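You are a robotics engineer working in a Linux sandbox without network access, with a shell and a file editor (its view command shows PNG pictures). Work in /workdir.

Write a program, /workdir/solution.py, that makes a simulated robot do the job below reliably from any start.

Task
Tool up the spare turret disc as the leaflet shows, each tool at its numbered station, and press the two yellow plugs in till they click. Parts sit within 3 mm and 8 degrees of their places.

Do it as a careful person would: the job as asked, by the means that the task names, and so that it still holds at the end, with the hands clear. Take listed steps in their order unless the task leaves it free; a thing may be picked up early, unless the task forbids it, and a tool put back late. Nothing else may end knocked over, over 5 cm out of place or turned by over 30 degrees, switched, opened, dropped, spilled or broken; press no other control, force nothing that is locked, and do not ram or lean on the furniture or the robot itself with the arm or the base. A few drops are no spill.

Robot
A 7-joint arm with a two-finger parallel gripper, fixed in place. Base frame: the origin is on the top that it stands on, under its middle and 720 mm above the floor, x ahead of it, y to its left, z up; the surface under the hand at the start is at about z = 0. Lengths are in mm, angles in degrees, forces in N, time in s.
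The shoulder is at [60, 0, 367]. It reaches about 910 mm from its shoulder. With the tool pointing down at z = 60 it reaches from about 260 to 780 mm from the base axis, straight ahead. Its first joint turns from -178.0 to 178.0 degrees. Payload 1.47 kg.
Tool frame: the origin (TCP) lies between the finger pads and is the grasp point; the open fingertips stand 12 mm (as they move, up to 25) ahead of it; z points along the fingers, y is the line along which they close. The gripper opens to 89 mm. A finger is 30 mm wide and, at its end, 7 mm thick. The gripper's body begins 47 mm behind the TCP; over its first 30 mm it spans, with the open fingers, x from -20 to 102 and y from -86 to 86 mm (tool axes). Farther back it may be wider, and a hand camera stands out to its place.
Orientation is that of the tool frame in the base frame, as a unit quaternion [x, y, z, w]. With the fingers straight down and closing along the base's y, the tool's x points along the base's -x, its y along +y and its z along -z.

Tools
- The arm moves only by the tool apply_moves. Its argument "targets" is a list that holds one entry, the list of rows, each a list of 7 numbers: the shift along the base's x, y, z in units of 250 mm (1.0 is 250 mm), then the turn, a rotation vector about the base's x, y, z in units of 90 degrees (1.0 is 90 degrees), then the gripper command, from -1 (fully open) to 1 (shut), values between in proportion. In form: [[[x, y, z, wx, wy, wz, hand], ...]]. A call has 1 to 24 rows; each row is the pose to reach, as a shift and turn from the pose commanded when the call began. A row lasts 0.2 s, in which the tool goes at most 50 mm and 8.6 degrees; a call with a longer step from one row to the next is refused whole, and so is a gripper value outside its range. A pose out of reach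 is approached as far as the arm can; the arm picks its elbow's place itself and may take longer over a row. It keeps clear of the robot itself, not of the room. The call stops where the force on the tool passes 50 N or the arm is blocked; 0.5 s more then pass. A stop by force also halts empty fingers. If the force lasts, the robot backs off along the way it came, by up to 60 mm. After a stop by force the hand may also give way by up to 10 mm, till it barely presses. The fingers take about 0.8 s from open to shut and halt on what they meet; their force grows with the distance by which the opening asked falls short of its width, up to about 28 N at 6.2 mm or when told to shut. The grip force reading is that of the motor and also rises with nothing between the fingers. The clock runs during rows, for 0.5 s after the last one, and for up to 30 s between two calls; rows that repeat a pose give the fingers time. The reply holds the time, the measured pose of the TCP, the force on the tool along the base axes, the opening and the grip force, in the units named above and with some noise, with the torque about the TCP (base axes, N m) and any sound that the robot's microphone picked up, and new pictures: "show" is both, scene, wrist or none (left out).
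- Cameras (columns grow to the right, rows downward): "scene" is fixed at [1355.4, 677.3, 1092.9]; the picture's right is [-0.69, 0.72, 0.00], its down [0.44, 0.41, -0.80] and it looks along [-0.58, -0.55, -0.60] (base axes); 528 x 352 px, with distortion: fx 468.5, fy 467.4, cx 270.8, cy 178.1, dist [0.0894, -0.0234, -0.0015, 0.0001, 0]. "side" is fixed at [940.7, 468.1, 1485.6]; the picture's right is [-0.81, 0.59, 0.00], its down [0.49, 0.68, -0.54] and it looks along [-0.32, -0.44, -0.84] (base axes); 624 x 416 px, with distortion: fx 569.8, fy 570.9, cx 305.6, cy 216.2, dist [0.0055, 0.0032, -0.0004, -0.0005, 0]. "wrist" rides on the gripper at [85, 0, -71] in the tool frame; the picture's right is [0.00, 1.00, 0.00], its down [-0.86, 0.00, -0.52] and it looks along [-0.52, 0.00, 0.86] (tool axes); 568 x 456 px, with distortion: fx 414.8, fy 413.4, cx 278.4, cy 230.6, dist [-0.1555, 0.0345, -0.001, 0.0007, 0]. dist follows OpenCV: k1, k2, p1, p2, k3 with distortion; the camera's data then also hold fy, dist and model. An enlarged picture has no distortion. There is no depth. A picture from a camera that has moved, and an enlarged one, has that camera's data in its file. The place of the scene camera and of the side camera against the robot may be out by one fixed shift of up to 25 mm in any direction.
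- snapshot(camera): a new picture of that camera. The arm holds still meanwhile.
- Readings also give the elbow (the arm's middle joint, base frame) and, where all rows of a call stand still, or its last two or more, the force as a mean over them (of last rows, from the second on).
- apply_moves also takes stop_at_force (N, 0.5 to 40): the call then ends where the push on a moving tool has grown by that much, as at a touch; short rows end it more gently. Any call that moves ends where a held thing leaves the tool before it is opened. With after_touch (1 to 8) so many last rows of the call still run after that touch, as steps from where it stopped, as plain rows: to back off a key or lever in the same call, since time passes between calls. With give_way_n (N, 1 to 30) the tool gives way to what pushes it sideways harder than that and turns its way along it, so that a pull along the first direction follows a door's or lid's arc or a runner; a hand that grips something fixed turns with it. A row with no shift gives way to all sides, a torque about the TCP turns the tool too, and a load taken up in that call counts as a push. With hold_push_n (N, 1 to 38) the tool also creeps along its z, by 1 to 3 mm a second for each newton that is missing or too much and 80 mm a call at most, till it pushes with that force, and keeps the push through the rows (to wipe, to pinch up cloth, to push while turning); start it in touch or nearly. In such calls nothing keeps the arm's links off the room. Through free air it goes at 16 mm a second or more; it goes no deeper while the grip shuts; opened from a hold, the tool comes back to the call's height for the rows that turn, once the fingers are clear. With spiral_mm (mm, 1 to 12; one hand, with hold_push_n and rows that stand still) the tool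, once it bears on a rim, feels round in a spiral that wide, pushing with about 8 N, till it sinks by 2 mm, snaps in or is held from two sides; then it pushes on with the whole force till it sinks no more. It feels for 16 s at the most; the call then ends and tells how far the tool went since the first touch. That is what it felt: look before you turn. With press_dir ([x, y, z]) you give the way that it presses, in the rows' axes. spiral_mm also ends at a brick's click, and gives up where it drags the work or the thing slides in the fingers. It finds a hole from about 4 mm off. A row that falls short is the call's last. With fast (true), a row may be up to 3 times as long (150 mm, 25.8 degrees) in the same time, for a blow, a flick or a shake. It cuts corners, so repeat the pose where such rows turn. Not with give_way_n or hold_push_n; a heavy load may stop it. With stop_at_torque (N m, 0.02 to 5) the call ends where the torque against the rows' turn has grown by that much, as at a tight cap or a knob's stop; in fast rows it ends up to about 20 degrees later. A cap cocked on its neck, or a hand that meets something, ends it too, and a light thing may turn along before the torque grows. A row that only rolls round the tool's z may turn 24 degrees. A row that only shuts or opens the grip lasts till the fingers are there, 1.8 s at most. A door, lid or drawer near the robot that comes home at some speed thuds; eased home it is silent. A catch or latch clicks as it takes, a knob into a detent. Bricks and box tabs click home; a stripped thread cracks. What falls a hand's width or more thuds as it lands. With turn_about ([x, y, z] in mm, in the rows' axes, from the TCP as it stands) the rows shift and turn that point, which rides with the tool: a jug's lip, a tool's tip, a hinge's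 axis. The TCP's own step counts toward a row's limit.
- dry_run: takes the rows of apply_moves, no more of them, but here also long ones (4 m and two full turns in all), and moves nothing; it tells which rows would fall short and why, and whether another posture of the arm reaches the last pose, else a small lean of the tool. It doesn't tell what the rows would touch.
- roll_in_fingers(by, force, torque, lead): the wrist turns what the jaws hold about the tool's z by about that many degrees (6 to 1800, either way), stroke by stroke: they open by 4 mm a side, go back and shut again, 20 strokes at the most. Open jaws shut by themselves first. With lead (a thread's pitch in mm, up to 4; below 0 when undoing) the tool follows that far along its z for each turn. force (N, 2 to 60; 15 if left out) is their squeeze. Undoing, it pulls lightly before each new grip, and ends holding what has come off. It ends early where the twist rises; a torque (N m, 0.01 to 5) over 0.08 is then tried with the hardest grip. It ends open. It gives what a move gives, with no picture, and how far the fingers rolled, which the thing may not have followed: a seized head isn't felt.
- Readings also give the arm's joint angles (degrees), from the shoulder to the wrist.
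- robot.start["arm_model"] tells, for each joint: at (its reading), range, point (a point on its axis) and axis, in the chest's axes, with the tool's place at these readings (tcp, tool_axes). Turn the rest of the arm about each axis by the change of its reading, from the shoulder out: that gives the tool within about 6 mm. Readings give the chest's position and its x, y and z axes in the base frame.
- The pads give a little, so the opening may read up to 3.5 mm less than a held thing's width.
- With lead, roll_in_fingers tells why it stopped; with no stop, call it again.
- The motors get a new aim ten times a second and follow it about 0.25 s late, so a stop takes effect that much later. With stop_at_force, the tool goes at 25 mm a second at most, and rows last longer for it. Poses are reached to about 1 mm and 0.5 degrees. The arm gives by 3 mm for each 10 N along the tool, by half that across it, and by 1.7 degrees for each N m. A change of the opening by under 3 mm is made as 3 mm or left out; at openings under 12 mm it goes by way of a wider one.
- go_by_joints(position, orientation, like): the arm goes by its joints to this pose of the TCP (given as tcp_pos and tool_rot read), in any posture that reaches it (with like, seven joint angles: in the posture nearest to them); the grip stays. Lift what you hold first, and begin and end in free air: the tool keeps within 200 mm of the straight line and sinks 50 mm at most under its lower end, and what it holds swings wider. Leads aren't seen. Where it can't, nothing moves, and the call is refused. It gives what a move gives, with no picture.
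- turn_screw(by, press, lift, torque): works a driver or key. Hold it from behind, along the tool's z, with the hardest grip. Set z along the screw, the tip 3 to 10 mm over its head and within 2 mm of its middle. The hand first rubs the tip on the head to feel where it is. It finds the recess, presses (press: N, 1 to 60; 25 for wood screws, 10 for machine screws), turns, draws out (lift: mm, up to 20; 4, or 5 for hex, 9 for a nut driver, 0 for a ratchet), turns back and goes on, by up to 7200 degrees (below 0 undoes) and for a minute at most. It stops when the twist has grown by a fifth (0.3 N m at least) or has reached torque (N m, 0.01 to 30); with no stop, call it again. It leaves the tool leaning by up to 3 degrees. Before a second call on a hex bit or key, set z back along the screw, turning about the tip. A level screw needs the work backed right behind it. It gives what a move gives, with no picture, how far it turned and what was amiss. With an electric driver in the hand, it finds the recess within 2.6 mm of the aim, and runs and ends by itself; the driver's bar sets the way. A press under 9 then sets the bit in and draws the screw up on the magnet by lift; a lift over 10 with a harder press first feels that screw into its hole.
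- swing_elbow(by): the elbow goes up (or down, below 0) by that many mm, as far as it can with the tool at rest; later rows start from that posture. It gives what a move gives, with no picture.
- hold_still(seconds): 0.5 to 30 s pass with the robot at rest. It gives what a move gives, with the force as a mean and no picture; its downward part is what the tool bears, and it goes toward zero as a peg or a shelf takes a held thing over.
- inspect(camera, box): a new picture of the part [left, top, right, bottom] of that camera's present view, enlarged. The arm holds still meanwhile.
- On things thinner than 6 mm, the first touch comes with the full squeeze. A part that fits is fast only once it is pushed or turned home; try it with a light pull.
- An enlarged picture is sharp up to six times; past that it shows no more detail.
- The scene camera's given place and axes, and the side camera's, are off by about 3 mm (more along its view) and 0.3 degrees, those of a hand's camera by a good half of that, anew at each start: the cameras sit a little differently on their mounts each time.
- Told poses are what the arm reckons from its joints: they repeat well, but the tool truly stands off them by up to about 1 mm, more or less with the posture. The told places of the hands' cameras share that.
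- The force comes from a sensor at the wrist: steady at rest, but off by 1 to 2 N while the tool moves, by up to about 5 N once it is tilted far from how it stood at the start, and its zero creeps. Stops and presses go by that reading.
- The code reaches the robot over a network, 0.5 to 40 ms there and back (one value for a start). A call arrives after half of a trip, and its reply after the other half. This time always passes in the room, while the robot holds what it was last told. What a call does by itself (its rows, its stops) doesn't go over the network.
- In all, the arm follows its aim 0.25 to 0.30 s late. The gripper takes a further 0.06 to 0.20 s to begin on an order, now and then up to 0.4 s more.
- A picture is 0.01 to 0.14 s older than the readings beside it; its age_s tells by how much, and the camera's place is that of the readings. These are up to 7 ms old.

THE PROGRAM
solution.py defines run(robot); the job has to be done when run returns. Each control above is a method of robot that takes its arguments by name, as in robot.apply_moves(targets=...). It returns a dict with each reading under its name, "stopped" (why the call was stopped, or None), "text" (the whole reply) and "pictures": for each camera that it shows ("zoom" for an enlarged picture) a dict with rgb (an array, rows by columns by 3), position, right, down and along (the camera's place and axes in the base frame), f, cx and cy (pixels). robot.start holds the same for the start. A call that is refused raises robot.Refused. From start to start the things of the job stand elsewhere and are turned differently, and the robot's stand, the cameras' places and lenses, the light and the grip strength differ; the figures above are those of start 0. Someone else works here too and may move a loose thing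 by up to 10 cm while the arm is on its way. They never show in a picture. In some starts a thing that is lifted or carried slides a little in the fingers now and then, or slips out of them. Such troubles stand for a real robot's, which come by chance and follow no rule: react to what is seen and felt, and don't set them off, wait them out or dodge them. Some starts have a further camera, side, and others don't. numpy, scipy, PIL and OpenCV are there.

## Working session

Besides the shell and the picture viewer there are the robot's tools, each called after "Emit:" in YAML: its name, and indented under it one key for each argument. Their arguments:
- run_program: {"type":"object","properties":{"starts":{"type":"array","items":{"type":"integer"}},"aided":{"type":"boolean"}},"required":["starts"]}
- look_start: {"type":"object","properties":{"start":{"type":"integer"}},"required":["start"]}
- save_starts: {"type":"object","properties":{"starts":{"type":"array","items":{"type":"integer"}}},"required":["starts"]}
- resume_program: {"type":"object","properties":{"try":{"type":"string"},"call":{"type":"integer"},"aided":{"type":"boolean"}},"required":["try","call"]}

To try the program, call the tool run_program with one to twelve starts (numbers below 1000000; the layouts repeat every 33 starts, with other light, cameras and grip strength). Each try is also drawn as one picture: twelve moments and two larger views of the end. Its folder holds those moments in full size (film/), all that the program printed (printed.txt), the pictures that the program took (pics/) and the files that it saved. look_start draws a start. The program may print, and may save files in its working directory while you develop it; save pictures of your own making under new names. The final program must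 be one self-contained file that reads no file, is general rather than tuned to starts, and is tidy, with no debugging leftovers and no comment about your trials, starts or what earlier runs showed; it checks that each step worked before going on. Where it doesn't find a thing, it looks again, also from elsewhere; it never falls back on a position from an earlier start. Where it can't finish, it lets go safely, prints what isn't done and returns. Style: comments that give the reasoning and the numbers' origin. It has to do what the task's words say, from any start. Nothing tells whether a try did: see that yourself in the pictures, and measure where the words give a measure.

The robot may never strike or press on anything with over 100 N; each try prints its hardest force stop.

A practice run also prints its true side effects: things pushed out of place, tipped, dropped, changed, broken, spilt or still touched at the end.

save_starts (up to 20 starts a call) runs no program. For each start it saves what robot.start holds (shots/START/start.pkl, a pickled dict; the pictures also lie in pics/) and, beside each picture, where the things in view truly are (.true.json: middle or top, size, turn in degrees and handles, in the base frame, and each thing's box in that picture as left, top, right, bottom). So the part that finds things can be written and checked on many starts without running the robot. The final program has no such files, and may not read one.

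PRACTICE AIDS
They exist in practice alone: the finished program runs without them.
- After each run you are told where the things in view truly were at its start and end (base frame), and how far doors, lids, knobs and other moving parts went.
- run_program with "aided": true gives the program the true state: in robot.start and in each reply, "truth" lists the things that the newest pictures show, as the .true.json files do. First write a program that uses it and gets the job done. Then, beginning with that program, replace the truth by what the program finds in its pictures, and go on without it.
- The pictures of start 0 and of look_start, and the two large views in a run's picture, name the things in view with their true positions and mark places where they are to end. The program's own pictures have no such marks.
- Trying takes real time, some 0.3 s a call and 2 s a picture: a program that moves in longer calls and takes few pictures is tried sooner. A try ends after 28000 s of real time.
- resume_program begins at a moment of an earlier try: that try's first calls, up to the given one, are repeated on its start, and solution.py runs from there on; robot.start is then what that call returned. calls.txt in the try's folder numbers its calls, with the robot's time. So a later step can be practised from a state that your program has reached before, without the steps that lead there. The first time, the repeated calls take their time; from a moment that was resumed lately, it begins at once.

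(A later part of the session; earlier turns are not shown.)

```bash
cd /workdir && cat src/60_job.py
```

```text
# ------------------------------------------------------------------- the job

@dataclass(frozen=True)
class Seat:
    """A part's place: the height of its foot when home, and that of the mouth of the hole that it goes in."""
    kind: Kind
    station: int
    foot: float
    mouth: float
    socket: "Seat" = None  # the seat of the part that has that hole; None for the disc itself

    @property
    def depth(self):
        return self.mouth - self.foot

    def __str__(self):
        return f"{self.kind.name} at station {self.station}"


def leaflet_steps():
    """The seats in the leaflet's order; the tool list tells which tool goes where."""
    tools = {5: COUNTERSINK, 1: SPOT_DRILL, 7: TAP, 3: TWIST_DRILL}  # the short ones first
    plugs = [Seat(PLUG, k, 36, DISC_TOP) for k in (4, 8)]
    squares = [Seat(SQUARE, k, 20, DISC_TOP) for k in (2, 6)]
    rounds = [Seat(ROUND, k, 20, DISC_TOP) for k in tools]
    sleeves = [Seat(SLEEVE, holder.station, 58, 84, holder) for holder in rounds]
    return plugs + squares + rounds + sleeves + [Seat(tools[s.station], s.station, 56, 96, s) for s in sleeves]


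SEATS = leaflet_steps()


class Job:
    def __init__(self, robot):
        self.arm, self.scene = Arm(robot), Scene()
        self.random = np.random.default_rng(0)
        self.surveys = 0
        self.setbacks = []  # where parts were when an attempt on them failed
        self.pressed = set()  # the seats whose plugs have clicked

    def space(self, but=None):
        """The hand keeps above any part that may have been overlooked (87 mm at the most).  When all
        are accounted for, a part is carried as low as it can be, for it has less far to fall."""
        held = self.arm.held
        known = Counter(body.shape for body in self.scene.bodies() + [held] * bool(held))
        overlooked = any(known[kind] < kind.count for kind in KINDS)
        return Space(self.arm.kinematics, self.scene.bodies(but), 30 if held and not overlooked else 95)

    def go(self, tool, joints=None):
        self.arm.travel(tool, self.arm.kinematics.solve(tool[None], joints)[0][0], self.space())

    # Looking

    def survey(self):
        """Pictures of the whole bench from two arcs high above it, from other places each time."""
        shift = wrap(self.surveys * 137.5) / 12
        self.surveys += 1
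        self.arm.opening = OPEN
        inner = [(way, 400, 600, 15) for way in (-135, -90, -45, 0, 45)]
        outer = [(way, 600, 560, 28) for way in range(50, -131, -30)]
        pictures = []
        for way, radius, height, pitch in inner[1:] + outer + inner[:1]:
            R = hand_rot(way + shift, pitch)
            eye = self.arm.kinematics.shoulder * [1, 1, 0] + turn(Z, way + shift) @ (radius, 0, height)
            self.go(pose(eye - R @ CAMERA_MOUNT[:3, 3], R))
            pictures.append(self.arm.look())
        return pictures

    def study_disc(self, height):
        """Pictures of the disc from three sides."""
        self.arm.opening = OPEN
        above, pictures = self.scene.disc.pose[:3, 3] + height * Z, []
        for side in (-120, 0, 120):
            self.go(pose(above, hand_rot(heading(above - self.arm.kinematics.shoulder) + side)))
            pictures.append(self.arm.look())
        return pictures

    def get_bearings(self):
        """Finds the fixtures, the disc's numbers, the camera's true seat and the parts."""
        scene, pictures = self.scene, []
        self.arm.rise(100)
        for _ in range(3):
            pictures += self.survey()
            if scene.find_fixtures(pictures):
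                break
        if not scene.disc:
            raise Trouble("the turret disc was not found")
        close = self.study_disc(250)
        disc = seat_camera(pictures[::2] + close, scene.disc, lambda: scene.windows(close, scene.disc))
        note("disc z", disc.pose[2, 3]) #dev
        scene.disc, lead = read_numbers(Body(DISC, raised(disc.pose, -disc.pose[2, 3])), close)
        note("disc", scene.disc.pose[:3, 3], heading(scene.disc.pose[:3, 0]), lead, self.arm.camera.seat[:3, 3]) #dev
        if lead < 0.1:  # a clear reading leads by about 0.3
            scene.disc, _ = read_numbers(scene.disc, self.study_disc(200))
        scene.refit_fixtures(pictures + close)
        scene.find_parts(pictures + close, scene.cells(4))
        keep(self, "survey", pictures + close, scene.disc.middle) #dev
        report(self, "survey") #dev

    def look_closely(self, about, reach=100):
        self.arm.opening = OPEN
        pictures = []
        for tool, joints in self.space().viewpoints(about, self.arm.joints, self.random):
            self.go(tool, joints)
            pictures.append(self.arm.look())
        keep(self, "close", pictures, about) #dev
        if pictures:
            self.scene.revise(pictures, cells_over(about - reach, about + reach, 4))
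        self.claim_seats()
        report(self, "close", about, 60) #dev

    def search(self, kind):
        """Looks over the whole bench afresh, and then closely at the grey things, on which steel hardly shows."""
        scene, pictures = self.scene, self.survey()
        keep(self, "search", pictures, self.scene.disc.middle) #dev
        scene.revise(pictures, scene.cells(4))
        report(self, "search") #dev
        for fixture in scene.firm():
            if fixture.shape in (TOOL_RACK, HOLDER_RACK, DISC) and not self.candidates(kind):
                self.look_closely(fixture.middle + 30 * Z, fixture.shape.radius)

    def setbacks_at(self, part):
        return sum(norm((spot - part.middle)[:2]) < 40 for spot in self.setbacks)

    def is_on_disc(self, part):
        return norm((part.middle - self.scene.disc.middle)[:2]) < 125

    def candidates(self, kind):
        """The loose parts of a kind, and any that has fallen on the disc, where it would soon be fenced in."""
        return [part for part in self.scene.loose
                if (part.shape is kind or self.is_on_disc(part)) and self.setbacks_at(part) < 5]

    def find(self, kind):
        """The candidate to take next, just seen from close by; None if there is none."""
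        def awkwardness(part):
            crowd = sum(norm(other.middle - part.middle) < 80 for other in self.scene.loose)
            doubt = 10 * max(0.5 - part.agreement, 0)
            return 3 * self.setbacks_at(part) + (part.pose[2, 2] < 0.9) + crowd + doubt - 7 * self.is_on_disc(part)

        for _ in range(6):
            if not self.candidates(kind):
                break
            about = min(self.candidates(kind), key=awkwardness).middle
            self.look_closely(about)
            near = [part for part in self.candidates(kind) if norm(part.middle - about) < 40]
            if near:
                return min(near, key=awkwardness)
        return None

    # Keeping track of the seats

    def home(self, seat):
        """The seat's part as it is to be: square holders with the tip outward."""
        T = self.scene.disc.pose @ pose(on_disc(seat.station), turn(Z, 45 * (seat.station - 1)))
        if seat.socket:
            T[:2, 3] = self.scene.seated[seat.socket].pose[:2, 3]
        T[2, 3] = seat.foot
        return Body(seat.kind, T)

    def is_due(self, seat):
        return seat not in self.scene.seated and (not seat.socket or seat.socket in self.scene.seated)

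    def claim_seats(self):
        """Counts as seated the loose parts that are seen to be home, within the task's 3 mm and 8 degrees."""
        for seat in SEATS:
            if self.is_due(seat) and (seat.kind is not PLUG or seat in self.pressed):
                home = self.home(seat)
                for part in [body for body in self.scene.loose if body.shape is seat.kind]:
                    axes = [2] if seat.kind.turned else [0, 2]
                    if norm(part.middle - home.middle) < 2.8 and angle_between(part.pose.T[axes, :3], home.pose.T[axes, :3]).max() < 6:
                        self.scene.loose.remove(part)
                        self.scene.seated[seat] = home
                        note("claimed", seat) #dev
                        break

    def doubt(self, seat):
        """Takes a seat's part and those in it for loose, till a close look has shown where they are."""
        about = self.scene.seated[seat].middle
        for other in SEATS[SEATS.index(seat):]:
            if other.station == seat.station and other in self.scene.seated:
                self.scene.loose.append(self.scene.seated.pop(other))
        self.look_closely(about)

    def check_seats(self):
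        """Looks at the whole disc once more, for a part may have been disturbed since it was seated."""
        pictures = self.study_disc(290)
        keep(self, "final", pictures, self.scene.disc.middle) #dev
        for seat in SEATS:
            part = self.scene.seated.get(seat)
            if part:
                agreement, _ = agreement_of(part, self.scene.windows(pictures, part))
                note("final", seat, agreement, truth_near(part.pose)) #dev
                if agreement < 0.15:
                    self.doubt(seat)

    # Planning

    def seat_site(self, seat, space):
        """A part is let go only when 12 mm of it are in the hole.  The hand then springs by up to 2 mm."""
        return Site(space, self.home(seat), seat.depth - 12, headroom=3.5)

    def whim(self, part):
        return lambda count: 0.3 * self.setbacks_at(part) * self.random.random(count)

    def table_sites(self, kind, space):
        """For each of a few free spots: the sites of a part standing there, or lying there in several ways."""
        for spot in space.free_spots(self.scene.table, self.scene.disc.middle):
            poses = [pose(spot, turn(Z, yaw) @ rest) @ pose(-kind.middle) for rest in kind.rests
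                     for yaw in range(0, 360, 360 if kind.turned and rest[2, 2] > 0.99 else 45) if rest[2, 2] > 0.99 or abs(rest[2, 2]) < 0.6]
            yield [Site(space, Body(kind, raised(T, -place(T, kind.corners)[:, 2].min()))) for T in poses]

    def plan(self, part, seat=None):
        """A transfer of the part to its seat or, failing that, to a spot where it can be taken better; and which it is.

        Without a seat, the part is only to be put out of the way.
        """
        space, whim = self.space(but=part), self.whim(part)
        start, end = Site(space, part), seat and self.seat_site(seat, space)
        best = direct = best_transfer(start, end, whim) if seat else Transfer(np.inf)
        least = direct.cost
        note("direct", direct.cost) #dev
        for sites in self.table_sites(part.shape, space):
            if least < (7 if best is direct else 10):
                break
            for between in sites:
                first = best_transfer(start, between, whim, min(least - 2, 9))
                cost = first.cost + (min(best_transfer(between, end, whim).cost, 12) if seat and first.hold else 2)
                if cost < least:
                    best, least = first, cost
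            note("by way of the table", best.cost, least) #dev
        return best, best is direct

    # Handling

    def pick(self, part, transfer):
        arm, reach, name = self.arm, transfer.start, part.shape.name
        grasp = inverse(reach.part.pose) @ reach.tool
        note("grasp", transfer.hold.width, grasp[:3, 3], "lean", angle_between(reach.tool[:3, 2], -Z), angle_between(transfer.end.tool[:3, 2], -Z), "gap", reach.gap, transfer.end.gap, "short", transfer.end.short, reach.joints, transfer.end.joints) #dev
        arm.opening = reach.gap
        self.go(raised(reach.tool, 80), reach.joints)
        # A last look, for the part may have been moved meanwhile.
        picture = arm.look()
        keep(self, "hover", [picture], part.middle) #dev
        windows, seen = self.scene.windows([picture], part), reach.part
        if windows:
            seen, matched, _ = fit_edges(seen, windows, (1.5, 1.5, 0, 0, 0, 2), (6, 4, 3, 2))
            agreement, area = agreement_of(seen, windows)
            note("hover", seen.middle - part.middle, matched, agreement, area, truth_near(pose(part.middle))) #dev
            if area > 100 and agreement < 0.4 * part.agreement and matched < 0.25 and not self.setbacks_at(part):
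                raise Trouble(f"the {name} is no longer where it was")
        tool = seen.pose @ grasp
        arm.follow(np.array([raised(tool, 65), tool]), stop_at_force=7)
        if not arm.is_at(tool):
            raise Trouble(f"the hand met something on its way down to the {name}")
        off = place(inverse(arm.tool), tool[:3, 3]) * [1, 0, 1]
        arm.set_gap(0)
        note("gap", arm.gap, off) #dev
        if not -4 < arm.gap - transfer.hold.width < 2:  # the pads give a little
            arm.set_gap(reach.gap)
            raise Trouble(f"the fingers did not get hold of the {name}")
        self.scene.loose.remove(part)
        arm.held = Body(part.shape, pose(off) @ inverse(grasp))
        arm.rise(35)

    def see_held(self, picture, may_have_slid=True):
        """Finds how the part really sits in the fingers.

        One picture hardly shows a shift along its line of sight.  So the fit is free only in what the
        part's weight can do to it: a slide downward, and a swing between the pads.
        """
        arm, tool = self.arm, picture.hand.pose
        kind, expected = arm.held.shape, tool @ arm.held.pose
        middle, axis = place(expected, kind.middle), tool[:3, 1]
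        windows = windows_on([picture], self.scene.bodies(), middle - 15 * Z, kind.radius + 35)
        pinch = place(tool, (finger_tip(arm.gap) - 12) * Z)
        slide = np.concatenate([unit(axis * axis[2] - Z), np.zeros(3)])
        swung = np.concatenate([np.radians(np.cross(axis, middle - pinch)), axis])
        slack = np.column_stack([np.kron(np.eye(2), tool[:3, :3])[:, :4] * (0.8, 0.4, 0.8, 0.3), 1.5 * slide, 2 * swung])
        fits = []
        downs = np.arange(0, arm.grip_left(), 4) if may_have_slid else [0]
        for down, angle in grid(downs, (0, -6, 6, -13, 13, -22, 22, -33, 33)):
            guess = Body(kind, nudged(pose(down * slide[:3]) @ expected, pinch, np.append(np.zeros(3), angle * axis)))
            part, matched, matches = fit_edges(guess, windows, slack, (7, 5, 3, 2))
            # Only a clearly better match shows that it has moved; a real slide makes it 1.5 to 3 times as good.
            # A slide and a swing that together leave the foot where it was in the picture prove nothing.
            unseen = down > 4 and norm(picture.pixels(part.pose[:3, 3]) - picture.pixels(expected[:3, 3])) < 5
            handicap = 1.27 + (down + abs(angle)) / 250 + unseen if fits else 1
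            fits.append(((matches + 15) * (1 + agreement_of(part, windows)[0]) / handicap, part))
            if len(fits) == 1: first = (matched, agreement_of(part, windows)) #dev
            if len(fits) == 1 and matched > 0.8:
                break
        _, part = max(fits, key=lambda fit: fit[0])
        note("held", first, "choice", np.argmax([f[0] for f in fits]), max(f[0] for f in fits) / fits[0][0], "moved", part.middle - middle, rotation_vector((part.pose @ inverse(expected))[:3, :3]) @ axis, "ERR", truth_error(part)) #dev
        arm.held = Body(kind, inverse(tool) @ part.pose)
        return part

    def see_hole(self, seat, picture, part):
        """The middle of the seat's hole, as this picture shows it."""
        scene, mouth = self.scene, self.home(seat).pose[:3, 3]
        socket = scene.seated[seat.socket] if seat.socket else scene.disc
        windows = windows_on([picture], [*scene.bodies(but=socket), part], socket.middle, socket.shape.radius + 20)
        if windows:
            fitted, matched, _ = fit_edges(socket, windows, (0.8, 0.8, 0, 0, 0, 0.2), (5, 4, 3, 2))
            note("hole", place(fitted.pose @ inverse(socket.pose), mouth) - mouth, matched, agreement_of(fitted, windows)) #dev
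            mouth = place(fitted.pose @ inverse(socket.pose), mouth)
        return mouth[:2]

    def insert(self, seat, transfer):
        """Puts the held part into its hole and tells whether it was felt to go right home."""
        arm, reach = self.arm, transfer.end
        goal = reach.part.pose.copy()

        def left():
            return (arm.tool @ arm.held.pose)[2, 3] - seat.foot

        site = self.seat_site(seat, self.space())
        self.go(raised(goal, seat.depth + 25 + arm.sag()) @ inverse(arm.held.pose), reach.joints)
        on_rim = jammed = False
        for _ in range(4):
            for above in (10, 5):
                picture = arm.look()
                keep(self, "held", [picture], goal[:3, 3]) #dev
                goal[:2, 3] = self.see_hole(seat, picture, self.see_held(picture, not on_rim))
                # The part may sit otherwise than planned, and the hand have to stop elsewhere.
                tool = goal @ inverse(arm.held.pose)
                short = site.shortfall(tool[None], transfer.hold.width, transfer.hold.width + 10, 1, False)[0]
                if short > site.may_drop + 4:
                    raise Trouble(f"the {seat.kind.name} has turned too far in the fingers")
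                arm.follow(raised(tool, seat.depth + above), stop_at_force=8)
            note("aim", (arm.tool @ arm.held.pose - goal)[:2, 3], "short", short, arm.stopped or "") #dev
            arm.sink(left() - (short if short > 1 else -3), 8)
            note("left", left(), truth_near(goal)) #dev
            touched = bool(arm.stopped)
            if touched and abs(left() - seat.depth) < 4:
                arm.push(4, spiral_mm=4)
                note("left after spiral", left()) #dev
            # A plug stops 5 mm short till it is pressed, a square holder 8 mm till its pin goes in.
            in_hole = left() < 9 or arm.is_in_hole()
            on_rim = touched and not in_hole
            if on_rim:  # which tells how low it really hangs
                arm.held = Body(seat.kind, inverse(arm.tool) @ raised(arm.tool @ arm.held.pose, seat.depth - 1 - left()))
            # Twisting frees a part that sticks, and lets a square holder's pin find its hole.
            for swing_by in (3, 6):
                if in_hole and seat.kind is not PLUG and left() > short + 2:
                    arm.push(8, swing_by * np.array([0.5, 1, 0.5, 0, -0.5, -1, -0.5, 0, 0, 0]), give_way_n=2,
                             turn_about=((goal - arm.tool)[:3, 3] * [1, 1, 0]).tolist())
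                    note("left after twist", left()) #dev
            # One that stops short in its hole a second time has more likely slid in the fingers, and is home.
            if in_hole and (left() < short + 9 or jammed):
                return abs(left()) < 2.5 and short <= 1
            jammed = in_hole
            arm.rise(seat.depth + 10 if in_hole else 20)
        raise Trouble(f"the {seat.kind.name} did not go into its hole")

    def press(self, plug):
        """Presses a plug that stands in its hole, and tells whether it is home.

        Shut fingertips on its flat top right it if it is cocked, as long as the hand gives way sideways.
        """
        arm, site = self.arm, Site(self.space(but=plug), plug)
        top = plug.pose[2, 3] + PLUG.length + finger_tip(0)
        tools = pose((*plug.middle[:2], top), hand_rot(np.arange(0, 360, 15)))
        joints, cost = site.space.postures(tools)
        cost += abs(joints - arm.joints).max(1) / 100 + 10 * site.shortfall(tools, 0, 0, 5, False)
        if cost.min() > 10:
            return False
        arm.opening, clicks = 0, arm.clicks
        self.go(raised(tools[cost.argmin()], 20), joints[cost.argmin()])
        arm.sink(24, 4)
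        for force in (22, 28, 28) if arm.stopped else ():  # push fits take up to 24 N
            arm.push(force, give_way_n=2)
            note("pressed", arm.tool[2, 3] - top, arm.clicks - clicks) #dev
            if arm.tool[2, 3] < top + 1.5:
                break
        # It stands 5 mm proud till it clicks.
        home = abs(arm.tool[2, 3] - top) < (2.5 if arm.clicks > clicks else 1.5)
        arm.rise(50)
        arm.set_gap(40)
        return home

    def seat_part(self, seat, transfer):
        self.pressed.discard(seat)
        felt_home = self.insert(seat, transfer)
        self.let_go(transfer.end.gap)
        part = self.home(seat)
        self.scene.loose.append(part)
        if seat.kind is PLUG:
            felt_home = self.press(part)
            self.pressed |= {seat} if felt_home else set()
        self.scene.seated[seat] = self.scene.loose.pop()
        picture = self.arm.look()
        keep(self, "after", [picture], part.middle) #dev
        agreement, area = agreement_of(part, self.scene.windows([picture], part))
        note("after", felt_home, agreement, area, truth_near(part.pose)) #dev
        if not felt_home or agreement < 0.25:
            self.doubt(seat)

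    def let_go(self, gap):
        self.arm.held = None
        self.arm.set_gap(gap)
        self.arm.follow(raised(self.arm.tool, 75), pace=0.5)

    def set_down(self, reach):
        arm = self.arm
        self.go(raised(reach.part.pose, 40 + arm.sag()) @ inverse(arm.held.pose), reach.joints)
        picture = arm.look()
        keep(self, "held", [picture], reach.part.middle) #dev
        self.see_held(picture)
        arm.follow(raised(reach.part.pose, 12) @ inverse(arm.held.pose), stop_at_force=8)
        arm.sink((arm.tool @ arm.held.pose - reach.part.pose)[2, 3] + 6, 4)
        self.scene.loose.append(Body(arm.held.shape, arm.tool @ arm.held.pose))
        self.let_go(reach.gap)

    def put_aside(self):
        """Sets the held part down on a free spot as it hangs, turned with the arm's first joint."""
        arm = self.arm
        spot = next(self.space().free_spots(self.scene.table, self.scene.disc.middle))
        shoulder, T = arm.kinematics.shoulder, arm.tool @ arm.held.pose
        T = pose(spot, turn(Z, heading(spot - shoulder) - heading(T[:3, 3] - shoulder)) @ T[:3, :3]) @ pose(-arm.held.shape.middle)
        part = Body(arm.held.shape, raised(T, -place(T, arm.held.shape.corners)[:, 2].min()))
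        self.set_down(Reach(part, None, None, min(arm.gap + 18, OPEN), 0))

    def move_away(self, part):
        """Sets a loose part down on a free spot, and tells whether the hand could get at it."""
        transfer, _ = self.plan(part)
        if transfer.hold:
            self.pick(part, transfer)
            self.set_down(transfer.end)
        return bool(transfer.hold)

    def shove(self, part):
        """Pushes a part away from what hems it in, and tells whether there was a way to."""
        arm, way = self.arm, best_shove(self.space(but=part), part, self.scene.table, self.whim(part))
        note("shove", way and way[2]) #dev
        if way:
            tool, joints, shift = way
            arm.opening = 0
            self.go(raised(tool, 80), joints)
            arm.follow(tool, stop_at_force=6)
            if arm.is_at(tool):
                arm.follow(pose(shift) @ tool, stop_at_force=8)  # the heaviest part weighs 5 N
            pushed = (arm.tool - tool)[:3, 3] * [1, 1, 0]
            arm.follow(pose(-0.05 * pushed) @ arm.tool)
            arm.rise(80)
            self.setbacks.append(part.middle)
            self.look_closely(part.middle + 0.7 * pushed)
        return bool(way)

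    def make_way(self, part):
        """Frees a part that the hand can't get at: from other parts if they are the trouble, else by a push."""
        alone = Site(Space(self.arm.kinematics, self.scene.firm(), 0), part)
        others = [other for other in self.scene.loose if other is not part and norm(other.middle - part.middle) < 100]
        others.sort(key=lambda other: norm(other.middle - part.middle))
        hemmed_in = best_transfer(alone, alone, self.whim(part)).hold
        if not (hemmed_in and any(map(self.move_away, others)) or self.shove(part)):
            raise Trouble(f"the hand can't get at the {part.shape.name}")

    # The whole

    def attempt(self, seat, part):
        """One grasp toward getting this part into this seat or, if it is of another kind, out of the way."""
        transfer, direct = self.plan(part, seat if part.shape is seat.kind else None)
        others = Relief([other for other in self.scene.loose if other is not part], 2)
        if not transfer.hold:
            self.make_way(part)
        elif not direct:
            self.pick(part, transfer)
            self.set_down(transfer.end)
        elif others.room(place(self.home(seat).pose, seat.kind.shell)) > 0:
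            self.pick(part, transfer)
            self.seat_part(seat, transfer)
        else:
            raise Trouble("another part lies in the way")

    def recover(self, trouble):
        """Gets the hand free and empty, and looks for a part that has fallen."""
        for _ in range(3):
            try:
                self.arm.rise(50)
                if self.arm.held:
                    self.put_aside()
                if trouble.fell_at is not None:
                    self.look_closely(trouble.fell_at * [1, 1, 0] + 30 * Z)
                return
            except Trouble as further:
                note("FURTHER TROUBLE", further) #dev
                trouble = further if further.fell_at is not None else trouble

    def fill(self, seat):
        searches = 0
        for _ in range(12):
            if not self.is_due(seat):
                return
            note("====", seat) #dev
            part = None
            try:
                part = self.find(seat.kind)
                if not self.is_due(seat) or not part and searches == 2:
                    return
                if part:
                    self.attempt(seat, part)
                else:
                    searches += 1
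                    self.search(seat.kind)
            except Trouble as trouble:
                print(f"{seat}: {trouble}")
                note("TROUBLE", trouble) #dev
                self.setbacks += [part.middle] if part else []
                self.recover(trouble)

    def work(self):
        self.get_bearings()
        for _ in range(2):
            for seat in SEATS:
                self.fill(seat)
            self.check_seats()
            if len(self.scene.seated) == len(SEATS):
                break


def run(robot):
    job = Job(robot)
    try:
        job.work()
    except Trouble as trouble:
        print(f"Stopped: {trouble}")
        job.recover(trouble)
    missing = [str(seat) for seat in SEATS if seat not in job.scene.seated]
    print("Not done: " + ", ".join(missing) if missing else "The disc is tooled up.")
```

```bash
cd /workdir && cat src/40_arm.py
```

```text
# ------------------------------------------------------------------- the arm

OPEN = 89.0


def hand_rot(yaw, pitch=0.0):
    """Fingers down with the camera's side toward `yaw`; `pitch` swings the fingers toward that side."""
    return turn(Z, yaw) @ turn(Y, -pitch) @ np.diag([1.0, -1.0, -1.0])


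class Kinematics:
    """Forward and inverse kinematics of the told arm model, for many postures at once."""

    def __init__(self, start):
        model = start["arm_model"]
        chest = pose(start["chest position"], np.transpose(start["chest axes"]))
        self.zero = np.array(model["at"])
        self.points = place(chest, model["point"])
        self.axes = unit(np.array(model["axis"]) @ chest[:3, :3].T)
        self.tool = chest @ pose(model["tcp"], Rotation.from_matrix(np.transpose(model["tool_axes"])).as_matrix())
        self.shoulder = self.points[0]
        # Well inside the joints' ranges; the elbow stays bent (it is straight at 23 degrees), the
        # upper arm leans back only a little, and the hand stays off the forearm.
        self.low = np.array([-170, -55, -90, 40, -140, -65, -163])
        self.high = np.array([170, 100, 90, 173, 140, 135, 163])

    def links(self, joints):
        """How each link has moved from the model's posture: one pose for each posture and joint."""
        turns = np.radians(joints - self.zero)[..., None] * self.axes
        T = np.zeros((*joints.shape, 4, 4))
        T[..., :3, :3] = Rotation.from_rotvec(turns.reshape(-1, 3)).as_matrix().reshape(*joints.shape, 3, 3)
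        T[..., :3, 3] = self.points - (T[..., :3, :3] @ self.points[..., None])[..., 0]
        T[..., 3, 3] = 1
        for k in range(1, 7):
            T[:, k] = T[:, k - 1] @ T[:, k]
        return T

    def forward(self, joints):
        return self.links(joints)[:, -1] @ self.tool

    def forearm(self, joints):
        """Points along the middle of the arm, from the elbow over the wrist to the flange."""
        links = self.links(joints)
        elbow, wrist, flange = (place(links[:, k], self.points[k]) for k in (3, 5, 6))
        return np.concatenate([np.linspace(elbow, wrist, 8, axis=1), np.linspace(wrist, flange, 3, axis=1)], axis=1)

    def plain_posture(self, tools):
        """A first guess: the arm in one upright plane, elbow up, the last joint making the turn."""
        out = heading(tools[:, :3, 3] - 200 * tools[:, :3, 2] - self.shoulder)
        untilted = Rotation.from_matrix(tools[:, :3, :3] @ hand_rot(0)).as_quat()
        yaw = 2 * np.degrees(np.arctan2(untilted[:, 2], untilted[:, 3]))
        joints = np.tile([0.0, 15, 0, 110, 0, 50, 0], (len(tools), 1))
        joints[:, 0], joints[:, 6] = out, wrap(out - yaw)
        return joints

    def solve(self, tools, guess=None):
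        """Postures for a stack of tool poses, and which of them are true and within the limits."""
        joints = self.plain_posture(tools) if guess is None else np.broadcast_to(guess, (len(tools), 7)).copy()
        lever = 250.0  # mm that weigh as much as a radian
        for step in range(24):
            links = self.links(joints)
            now = links[:, -1] @ self.tool
            miss = np.hstack([(tools - now)[:, :3, 3] / lever,
                              np.radians(rotation_vector(tools[:, :3, :3] @ np.swapaxes(now[:, :3, :3], 1, 2)))])
            axes = (links[..., :3, :3] @ self.axes[..., None])[..., 0]
            points = (links[..., :3, :3] @ self.points[..., None])[..., 0] + links[..., :3, 3]
            J = np.concatenate([np.cross(axes, now[:, None, :3, 3] - points) / lever, axes], axis=2)
            # The spare freedom goes to keeping the two twisting joints near their middles.
            ease = -np.radians(joints) * [0, 0, 0.5, 0, 0.25, 0, 0] * (step < 16)
            rest = miss - (ease[:, None] @ J)[:, 0]
            damping = np.eye(6) * (0.02 if step < 8 else 0.001)
            change = ease + (J @ np.linalg.solve(np.swapaxes(J, 1, 2) @ J + damping, rest[..., None]))[..., 0]
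            joints += np.degrees(change) / np.maximum(1, abs(change).max(1, keepdims=True) / 0.5)
            joints[:, 3] = np.maximum(joints[:, 3], 30)
        return joints, (norm(miss) < 0.004) & ((joints > self.low) & (joints < self.high)).all(1)


class Trouble(Exception):
    """A step did not work out; the job goes on from what is then seen."""

    def __init__(self, what, fell_at=None):
        super().__init__(what)
        self.fell_at = fell_at


class Arm:
    """The robot's controls in terms of poses, with its newest readings."""

    def __init__(self, robot):
        self.robot, self.kinematics = robot, Kinematics(robot.start)
        self.camera = Camera(robot.start["pictures"]["wrist"])
        self.opening = OPEN  # the gap last asked for
        self.held = None  # the part between the fingers, as a body in the tool frame
        self.clicks = 0
        self._note(robot.start)

    def _note(self, reply):
        self.tool = pose(reply["tcp_pos"], Rotation.from_quat(reply["tool_rot"]).as_matrix())
        self.joints, self.gap = np.array(reply["joint angles"]), reply["finger_gap"]
        self.stopped = reply["stopped"]
        self.clicks += bool(re.search("heard:.*(snap|click)", reply["text"]))

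    def _rows(self, shifts, turns, **options):
        rows = np.column_stack([shifts / 250, turns / 90, np.full(len(shifts), 1 - 2 * self.opening / OPEN)])
        self._note(self.robot.apply_moves(targets=[rows.tolist()], **options))
        if self.held and (self.gap < 8 or "left the tool" in str(self.stopped)):
            lost, self.held = self.held, None
            raise Trouble(f"the {lost.shape.name} slipped out of the fingers", place(self.tool, lost.middle))

    def follow(self, poses, pace=0.86, **options):
        """Goes through these poses on straight lines, in rows of that share of the longest allowed."""
        way = np.concatenate([self.tool[None], poses.reshape(-1, 4, 4)])
        rots = Rotation.from_matrix(way[:, :3, :3])
        turns = np.degrees((rots[1:] * rots[:-1].inv()).magnitude())
        steps = np.maximum(norm(np.diff(way[:, :3, 3], axis=0)) / 50, turns / 8.6) / pace
        gone = np.concatenate([[0], np.cumsum(steps + 1e-6)])
        stops = np.linspace(0, gone[-1], int(gone[-1]) + 2)[1:]
        stops = np.append(stops, [gone[-1]] * (not options))  # a row more lets the arm catch up
        rows = pose(np.column_stack([np.interp(stops, gone, c) for c in way[:, :3, 3].T]), Slerp(gone, rots)(stops).as_matrix())
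        for some in in_lots(rows, 20):
            self._rows((some - self.tool)[:, :3, 3], rotation_vector(some[:, :3, :3] @ self.tool[:3, :3].T), **options)
            if self.stopped:
                break

    def sink(self, by, force):
        """Goes straight down, slowly, but no farther than till it pushes with that force."""
        self.follow(raised(self.tool, -by), pace=0.06, stop_at_force=force)  # 15 mm/s, for the stop comes late

    def rise(self, by):
        self.follow(raised(self.tool, by), pace=0.3)

    def push(self, force, twists=(0,) * 8, **options):
        """Pushes straight down with that force, twisting row by row to these angles."""
        turns = np.outer(twists, Z)
        self._rows(0 * turns, turns, hold_push_n=force, press_dir=[0, 0, -1], **options)

    def is_in_hole(self):
        """Whether the held part, lifted off whatever it rests on, is stopped on both sides.

        It is moved along the line in which the fingers close, for it can't swing that way.
        """
        self.rise(3.5)
        start, aside, stops = self.tool, unit(self.tool[:3, 1] * [1, 1, 0]), []
        for way in (5, -5):
            self.follow(pose(way * aside) @ start, pace=0.025, stop_at_force=3)
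            stops.append(self.stopped)
            note("feel", (self.tool - start)[:3, 3] @ aside, bool(self.stopped)) #dev
        self.follow(start)
        self.sink(3.5, 4)
        return all(stops)

    def set_gap(self, gap):
        self.opening = gap
        self._rows(np.zeros((1, 3)), np.zeros((1, 3)))

    def look(self):
        return Picture(self.camera, self.robot.snapshot(camera="wrist")["pictures"]["wrist"], self.gap)

    def grip_left(self):
        """How far the held part can slide down before it leaves the fingers."""
        tips = place(self.tool, grid((-15, 15), [0], [finger_tip(self.gap)]))
        return max(place(self.tool @ self.held.pose, self.held.shape.corners)[:, 2].max() - tips[:, 2].min(), 1)

    def sag(self):
        """The room kept under the held part beyond the usual 25 mm: a drill can slide by 40 mm and still be held."""
        return np.clip(self.grip_left() - 20, 0, 25)

    def is_at(self, tool):
        return norm((tool - self.tool)[:3, 3]) < 5 and norm(rotation_vector(tool[:3, :3] @ self.tool[:3, :3].T)) < 3

    def _go_by_joints(self, tool, joints):
        """Rows let the elbow drift aside; this move also brings it back."""
        try:
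            self._note(self.robot.go_by_joints(position=tool[:3, 3].tolist(), like=joints.tolist(),
                                               orientation=Rotation.from_matrix(tool[:3, :3]).as_quat().tolist()))
        except self.robot.Refused:
            note("refused", joints) #dev
            return False
        return True

    def travel(self, tool, joints, space):
        """Goes to a pose the way that the joints would, lifted as far as it takes to pass over everything.

        The arm cuts corners, so rising, crossing and sinking are calls of their own.
        """
        postures = np.linspace(self.joints, joints, 48)
        way = self.kinematics.forward(postures)
        way[0], way[-1] = self.tool, tool
        needs = [space.lift_to_cross(way, postures, hand_shape(round(gap)).shell)
                 for gap in (self.gap, max(self.opening, self.gap))]
        if self.held:
            needs.append(space.lift_to_cross(way, postures, place(self.held.pose, self.held.shape.shell)) + self.sag())
        need = cv2.dilate(np.max(needs, axis=0, initial=0), np.ones((5, 1))).ravel()
        way = raised(way, np.minimum(np.maximum.accumulate(need), np.maximum.accumulate(need[::-1])[::-1]))
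        if way[0, 2, 3] > self.tool[2, 3] + 3:
            self.follow(way[0])
        drifted = abs(self.joints[2]) > 25 and not self.held and need.max() < 10
        if not (drifted and self._go_by_joints(tool, joints)):
            self.follow(way[1:])
        if not (self.is_at(way[-1]) or self.is_at(tool)):
            raise Trouble(f"the arm did not get there ({self.stopped})")
        if self.tool[2, 3] > tool[2, 3] + 5:
            self.follow(tool)
```

```bash
cd /workdir && cat src/90_dev.py && ls runs | tail -30 && cat lg.sh && ls runs/030_start55 && head -c 1500 runs/030_start55/moves.txt
```

```text
# ---- development recorder (not in the final program)
import pickle, time, traceback, os
WATCHDOG = 2200; _LOG = None; _STATE = dict(t=0, truth={}, n=0, calls=0, t0=time.time())
SH = {'round': ROUND, 'brass': SLEEVE, 'spot': SPOT_DRILL, 'twist': TWIST_DRILL, 'countersink': COUNTERSINK, 'thread': TAP, 'square': SQUARE, 'yellow': PLUG}
SHAPES = dict(MOUNT=MOUNT, DISC=DISC, HOLDER_RACK=HOLDER_RACK, TOOL_RACK=TOOL_RACK, LEAFLET=LEAFLET, TOOL_LIST=TOOL_LIST, **{k.name: k for k in KINDS})
def _fmt(a):
    if isinstance(a, np.ndarray): return '[' + ' '.join(('%.0f' if a.size == 7 else '%.1f') % v for v in a.ravel()) + ']'
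    if isinstance(a, (float, np.floating)): return '%.2f' % a
    if isinstance(a, tuple): return '(' + ' '.join(map(_fmt, a)) + ')'
    return str(a)
def note(*args):
    if _LOG: print('%3d %6.1f' % (_STATE['calls'], _STATE['t']), *map(_fmt, args), file=_LOG, flush=True)
def truth_near(T):
    th = [t for t in _STATE.get('last', []) if t['name'].split()[0] in SH and norm((np.array(t['centre']) - T[:3, 3])[:2]) < 30]
    return ' '.join('%s%s y%d T%d' % (t['name'][:6], t['centre'], t['yaw'], t['tilt']) for t in th)
def truth_error(b):
    th = [t for t in _STATE.get('last', []) if SH.get(t['name'].split()[0]) is b.shape and norm(b.middle - t['centre']) < 30]
    return ' '.join('%s T%d/%d' % (_fmt(b.middle - t['centre']), angle_between(b.pose[:3, 2], Z), t['tilt']) for t in th)
def _pack(b):
    name = [k for k, v in SHAPES.items() if v is b.shape]
    return (name[0] if name else b.shape.corners.max(0), b.pose)
def keep(job, tag, pictures, about):
    if not _LOG: return
    sc = job.scene; _STATE['n'] += 1
    d = dict(tag=tag, about=about, seat=job.arm.camera.seat, wood=np.median(job.arm.camera.woods, axis=0), shots=[(p.number, p.gap) for p in pictures], fixtures=[_pack(b) for b in sc.fixtures], disc=sc.disc and sc.disc.pose,
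             loose=[_pack(b) for b in sc.loose], seated=[_pack(b) for b in sc.seated.values()], held=job.arm.held and _pack(job.arm.held), truth=list(_STATE['truth'].values()), tool=job.arm.tool, joints=job.arm.joints, calls=_STATE['calls'])
    os.makedirs('kept', exist_ok=True); pickle.dump(d, open('kept/%03d_%s.pkl' % (_STATE['n'], tag), 'wb'))
    note('kept', _STATE['n'], tag, 'pics', [p.number for p in pictures])
def compare(loose, th, allp=False):
    out = []; left = list(loose)
    for t in th:
        S = SH.get(t['name'].split()[0])
        if S is None: continue
        b = min(left, key=lambda b: norm(b.middle - t['centre']), default=None)
        if b is None or norm(b.middle - t['centre']) > 35: out.append('MISSING %s %s T%d' % (S.name, t['centre'], t['tilt'])); continue
        left.remove(b); tilt = angle_between(b.pose[:3, 2], Z); e = b.middle - t['centre']
        dy = 0 if S.turned or t['tilt'] > 20 else wrap(heading(b.pose[:3, 0]) - t['yaw'])
        if allp or b.shape is not S or norm(e) > 3.5 or abs(tilt - t['tilt']) > 9 or abs(dy) > 6:
            out.append('%s%s %s e%s T%d/%d dy%.0f %s' % ('' if b.shape is S else 'WRONG ' + b.shape.name + ' for ', S.name, np.int_(t['centre']), _fmt(e), tilt, t['tilt'], dy, _fmt(getattr(b, 'note', 0))))
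    return out + ['EXTRA %s %s T%d %s' % (b.shape.name, _fmt(b.middle), angle_between(b.pose[:3, 2], Z), _fmt(getattr(b, 'note', 0))) for b in left]
def report(job, tag, about=np.zeros(3), reach=9999):
    sc = job.scene; near = lambda p: norm((p - about)[:2]) < reach
    B = [b for b in sc.loose + list(sc.seated.values()) if near(b.middle)]
    for line in compare(B, [t for t in _STATE['truth'].values() if near(np.array(t['centre']))], reach < 999): note('   ', tag, line)
class _Recorder:
    def __init__(s, robot): s.r = robot; s.start = robot.start; s.Refused = robot.Refused
    def __getattr__(s, name):
        def call(**kw):
            if _STATE['t'] > WATCHDOG: raise SystemError('watchdog')
            r = getattr(s.r, name)(**kw); _STATE['calls'] += 1; _STATE['t'] = r.get('time', _STATE['t'])
            if r.get('truth') and r.get('pictures'):
                _STATE['last'] = r['truth']
                if _STATE.get('moved'): _STATE['truth'] = {}; _STATE['moved'] = False
                for t in r['truth']: _STATE['truth'][t['name'], tuple(np.int_(t['centre']) // 6)] = t
            if name == 'go_by_joints': print('%3d %6.1f' % (_STATE['calls'], _STATE['t']), 'joints', _fmt(np.array(kw['like'])), _fmt(np.array(r['joint angles'])), _fmt(np.array(r['tcp_pos']) - kw['position']), r['stopped'] or '', file=_STATE['moves'], flush=True)
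            if name == 'apply_moves':
                opts = {k: v for k, v in kw.items() if k != 'targets'}; rows = np.array(kw['targets'][0])
                if rows[0, 6] > 0.99: _STATE['moved'] = True
                extra = [l for l in r['text'].split('\n') if l.split(':')[0] not in ('time', 'tcp_pos', 'tool_rot', 'wrist_force', 'moment', 'finger_gap', 'grasp_force', 'joint angles', 'elbow', 'chest position', 'chest axes', 'mean force', "joints allow a turn about the tool's z of")]
                print('%3d %6.1f' % (_STATE['calls'], _STATE['t']), len(rows), _fmt(rows[-1, :3] * 250), _fmt(rows[-1, 3:6] * 90), opts or '', '->', r['tcp_pos'], r['wrist_force'], r['finger_gap'], _fmt(np.array(r['joint angles'])), *extra, file=_STATE['moves'], flush=True)
                if extra and not (len(extra) == 1 and ('as much as was asked' in extra[0] or 'stops so far' in extra[0])): note('  ..', *extra)
            return r
        return call
_look = Arm.look
def _look_dev(self):
    p = _look(self); _STATE['pics'] = p.number = _STATE.get('pics', 0) + 1; p.gap = self.gap
    return p
Arm.look = _look_dev
_run = run
def run(robot):
    global _LOG
    _LOG = open('log.txt', 'w'); _STATE['moves'] = open('moves.txt', 'w')
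    try: _run(_Recorder(robot))
    except Exception:
        note('CRASH', traceback.format_exc()); print(traceback.format_exc()[-600:])
    import resource
    note('end: real', time.time() - _STATE['t0'], 'cpu', time.process_time(), 'MB', resource.getrusage(0).ru_maxrss // 1024)
025_start30
025_start31
025_start32
025_start5
026_start65
027_start33
027_start34
027_start35
027_start36
027_start37
027_start38
027_start39
027_start40
027_start41
027_start42
027_start43
028_start44
028_start47
029_start44
029_start47
029_start48
029_start49
030_start50
030_start51
030_start52
030_start53
030_start54
030_start55
030_start56
030_start57
#!/bin/bash
# lg.sh run [from to]: the log without routine lines
grep -v " kept \| final \| fixture \| hole \|by way of the table inf\|close .*T0/0 dy0 0$" runs/$1/log.txt | awk -v a=${2:-0} -v b=${3:-99999} '$2>=a && $2<=b' | cut -c1-${W:-165}
calls.txt
film
film.png
kept
log.txt
moves.txt
pics
printed.txt
solution.py
  1    2.2 8 [0.0 0.0 100.0] [0.0 -0.0 -0.0]  -> [456.7, -243.4, 363.2] [0.2, -0.1, 0.3] 88.9 [-5 -2 -26 113 -1 69 149]
  2    6.0 joints [-90 -38 -0 124 0 78 -0] [-87 -38 -2 124 -1 79 1] [-0.4 -0.1 0.2] 
  4    8.2 8 [238.2 98.6 -0.2] [-0.2 0.0 45.1]  -> [298.4, -237.5, 509.2] [0.0, 0.2, 0.5] 88.9 [-66 -39 13 124 11 79 -10]
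  6   10.5 8 [97.9 237.5 0.2] [0.1 0.2 44.9]  -> [395.5, 0.3, 509.6] [-0.1, -0.6, 0.2] 88.9 [-43 -44 25 123 23 84 -22]
  8   13.1 joints [45 -38 -0 124 0 78 -0] [46 -38 -0 124 -1 78 1] [-0.1 0.1 0.2] 
 10   15.1 7 [121.2 189.7 -52.2] [9.6 -8.6 5.2]  -> [418.6, 428.1, 456.3] [0.0, -1.5, -0.2] 88.9 [47 -5 3 112 0 46 -1]
 12   17.4 8 [166.0 -237.2 1.1] [0.3 -0.2 -30.3]  -> [584.7, 189.2, 458.2] [-0.8, -1.1, 0.0] 88.9 [31 -6 -10 112 -1 45 1]
 14   19.6 8 [25.1 -286.2 -0.8] [-0.2 0.2 -29.7]  -> [610.0, -96.5, 457.3] [-0.5, -0.8, 0.6] 88.9 [14 -6 -23 112 -4 45 2]
 16   21.8 8 [-122.3 -262.4 0.1] [0.1 -0.1 -30.2]  -> [487.4, -358.6, 458.1] [-0.4, -0.1, 0.8] 88.9 [4 -8 -42 112 -7 46 5]
 18   24.0 joints [-70 -5 -0 112 0 45 -0] [-69 -5 -1 112 0 45 -0] [-0.6 -0.6 -0.5] 
 20   26.4 8 [-287.2 -24.6 0.5] [0.0 0.3 -30.1]  -> [-37.4, -548.8, 458.0] [0.7, 1.5, 0.9] 88.9 [-80 -6 -19 112 -3 45 2]
 22   28.5 8 [-261.5 121.1 -0.6] [-0.1 -0.1 -29.8]  -> [-297.9, -427.5, 457.2] [0.9, 1.6, 0.9] 88.9 [-98 -6 -30 112 -5 45 3]
 24   30.0 joints [-135 -38 -0 124 0 78 -0] [-131 -38 -3 125 -2 78 2] [-0.1 0.6 0.4] 
 26   37.1 16 [476.5 6.6 -259.8] [8.0 -13.3 -28.9]  -> [298.6, -230.6,
```

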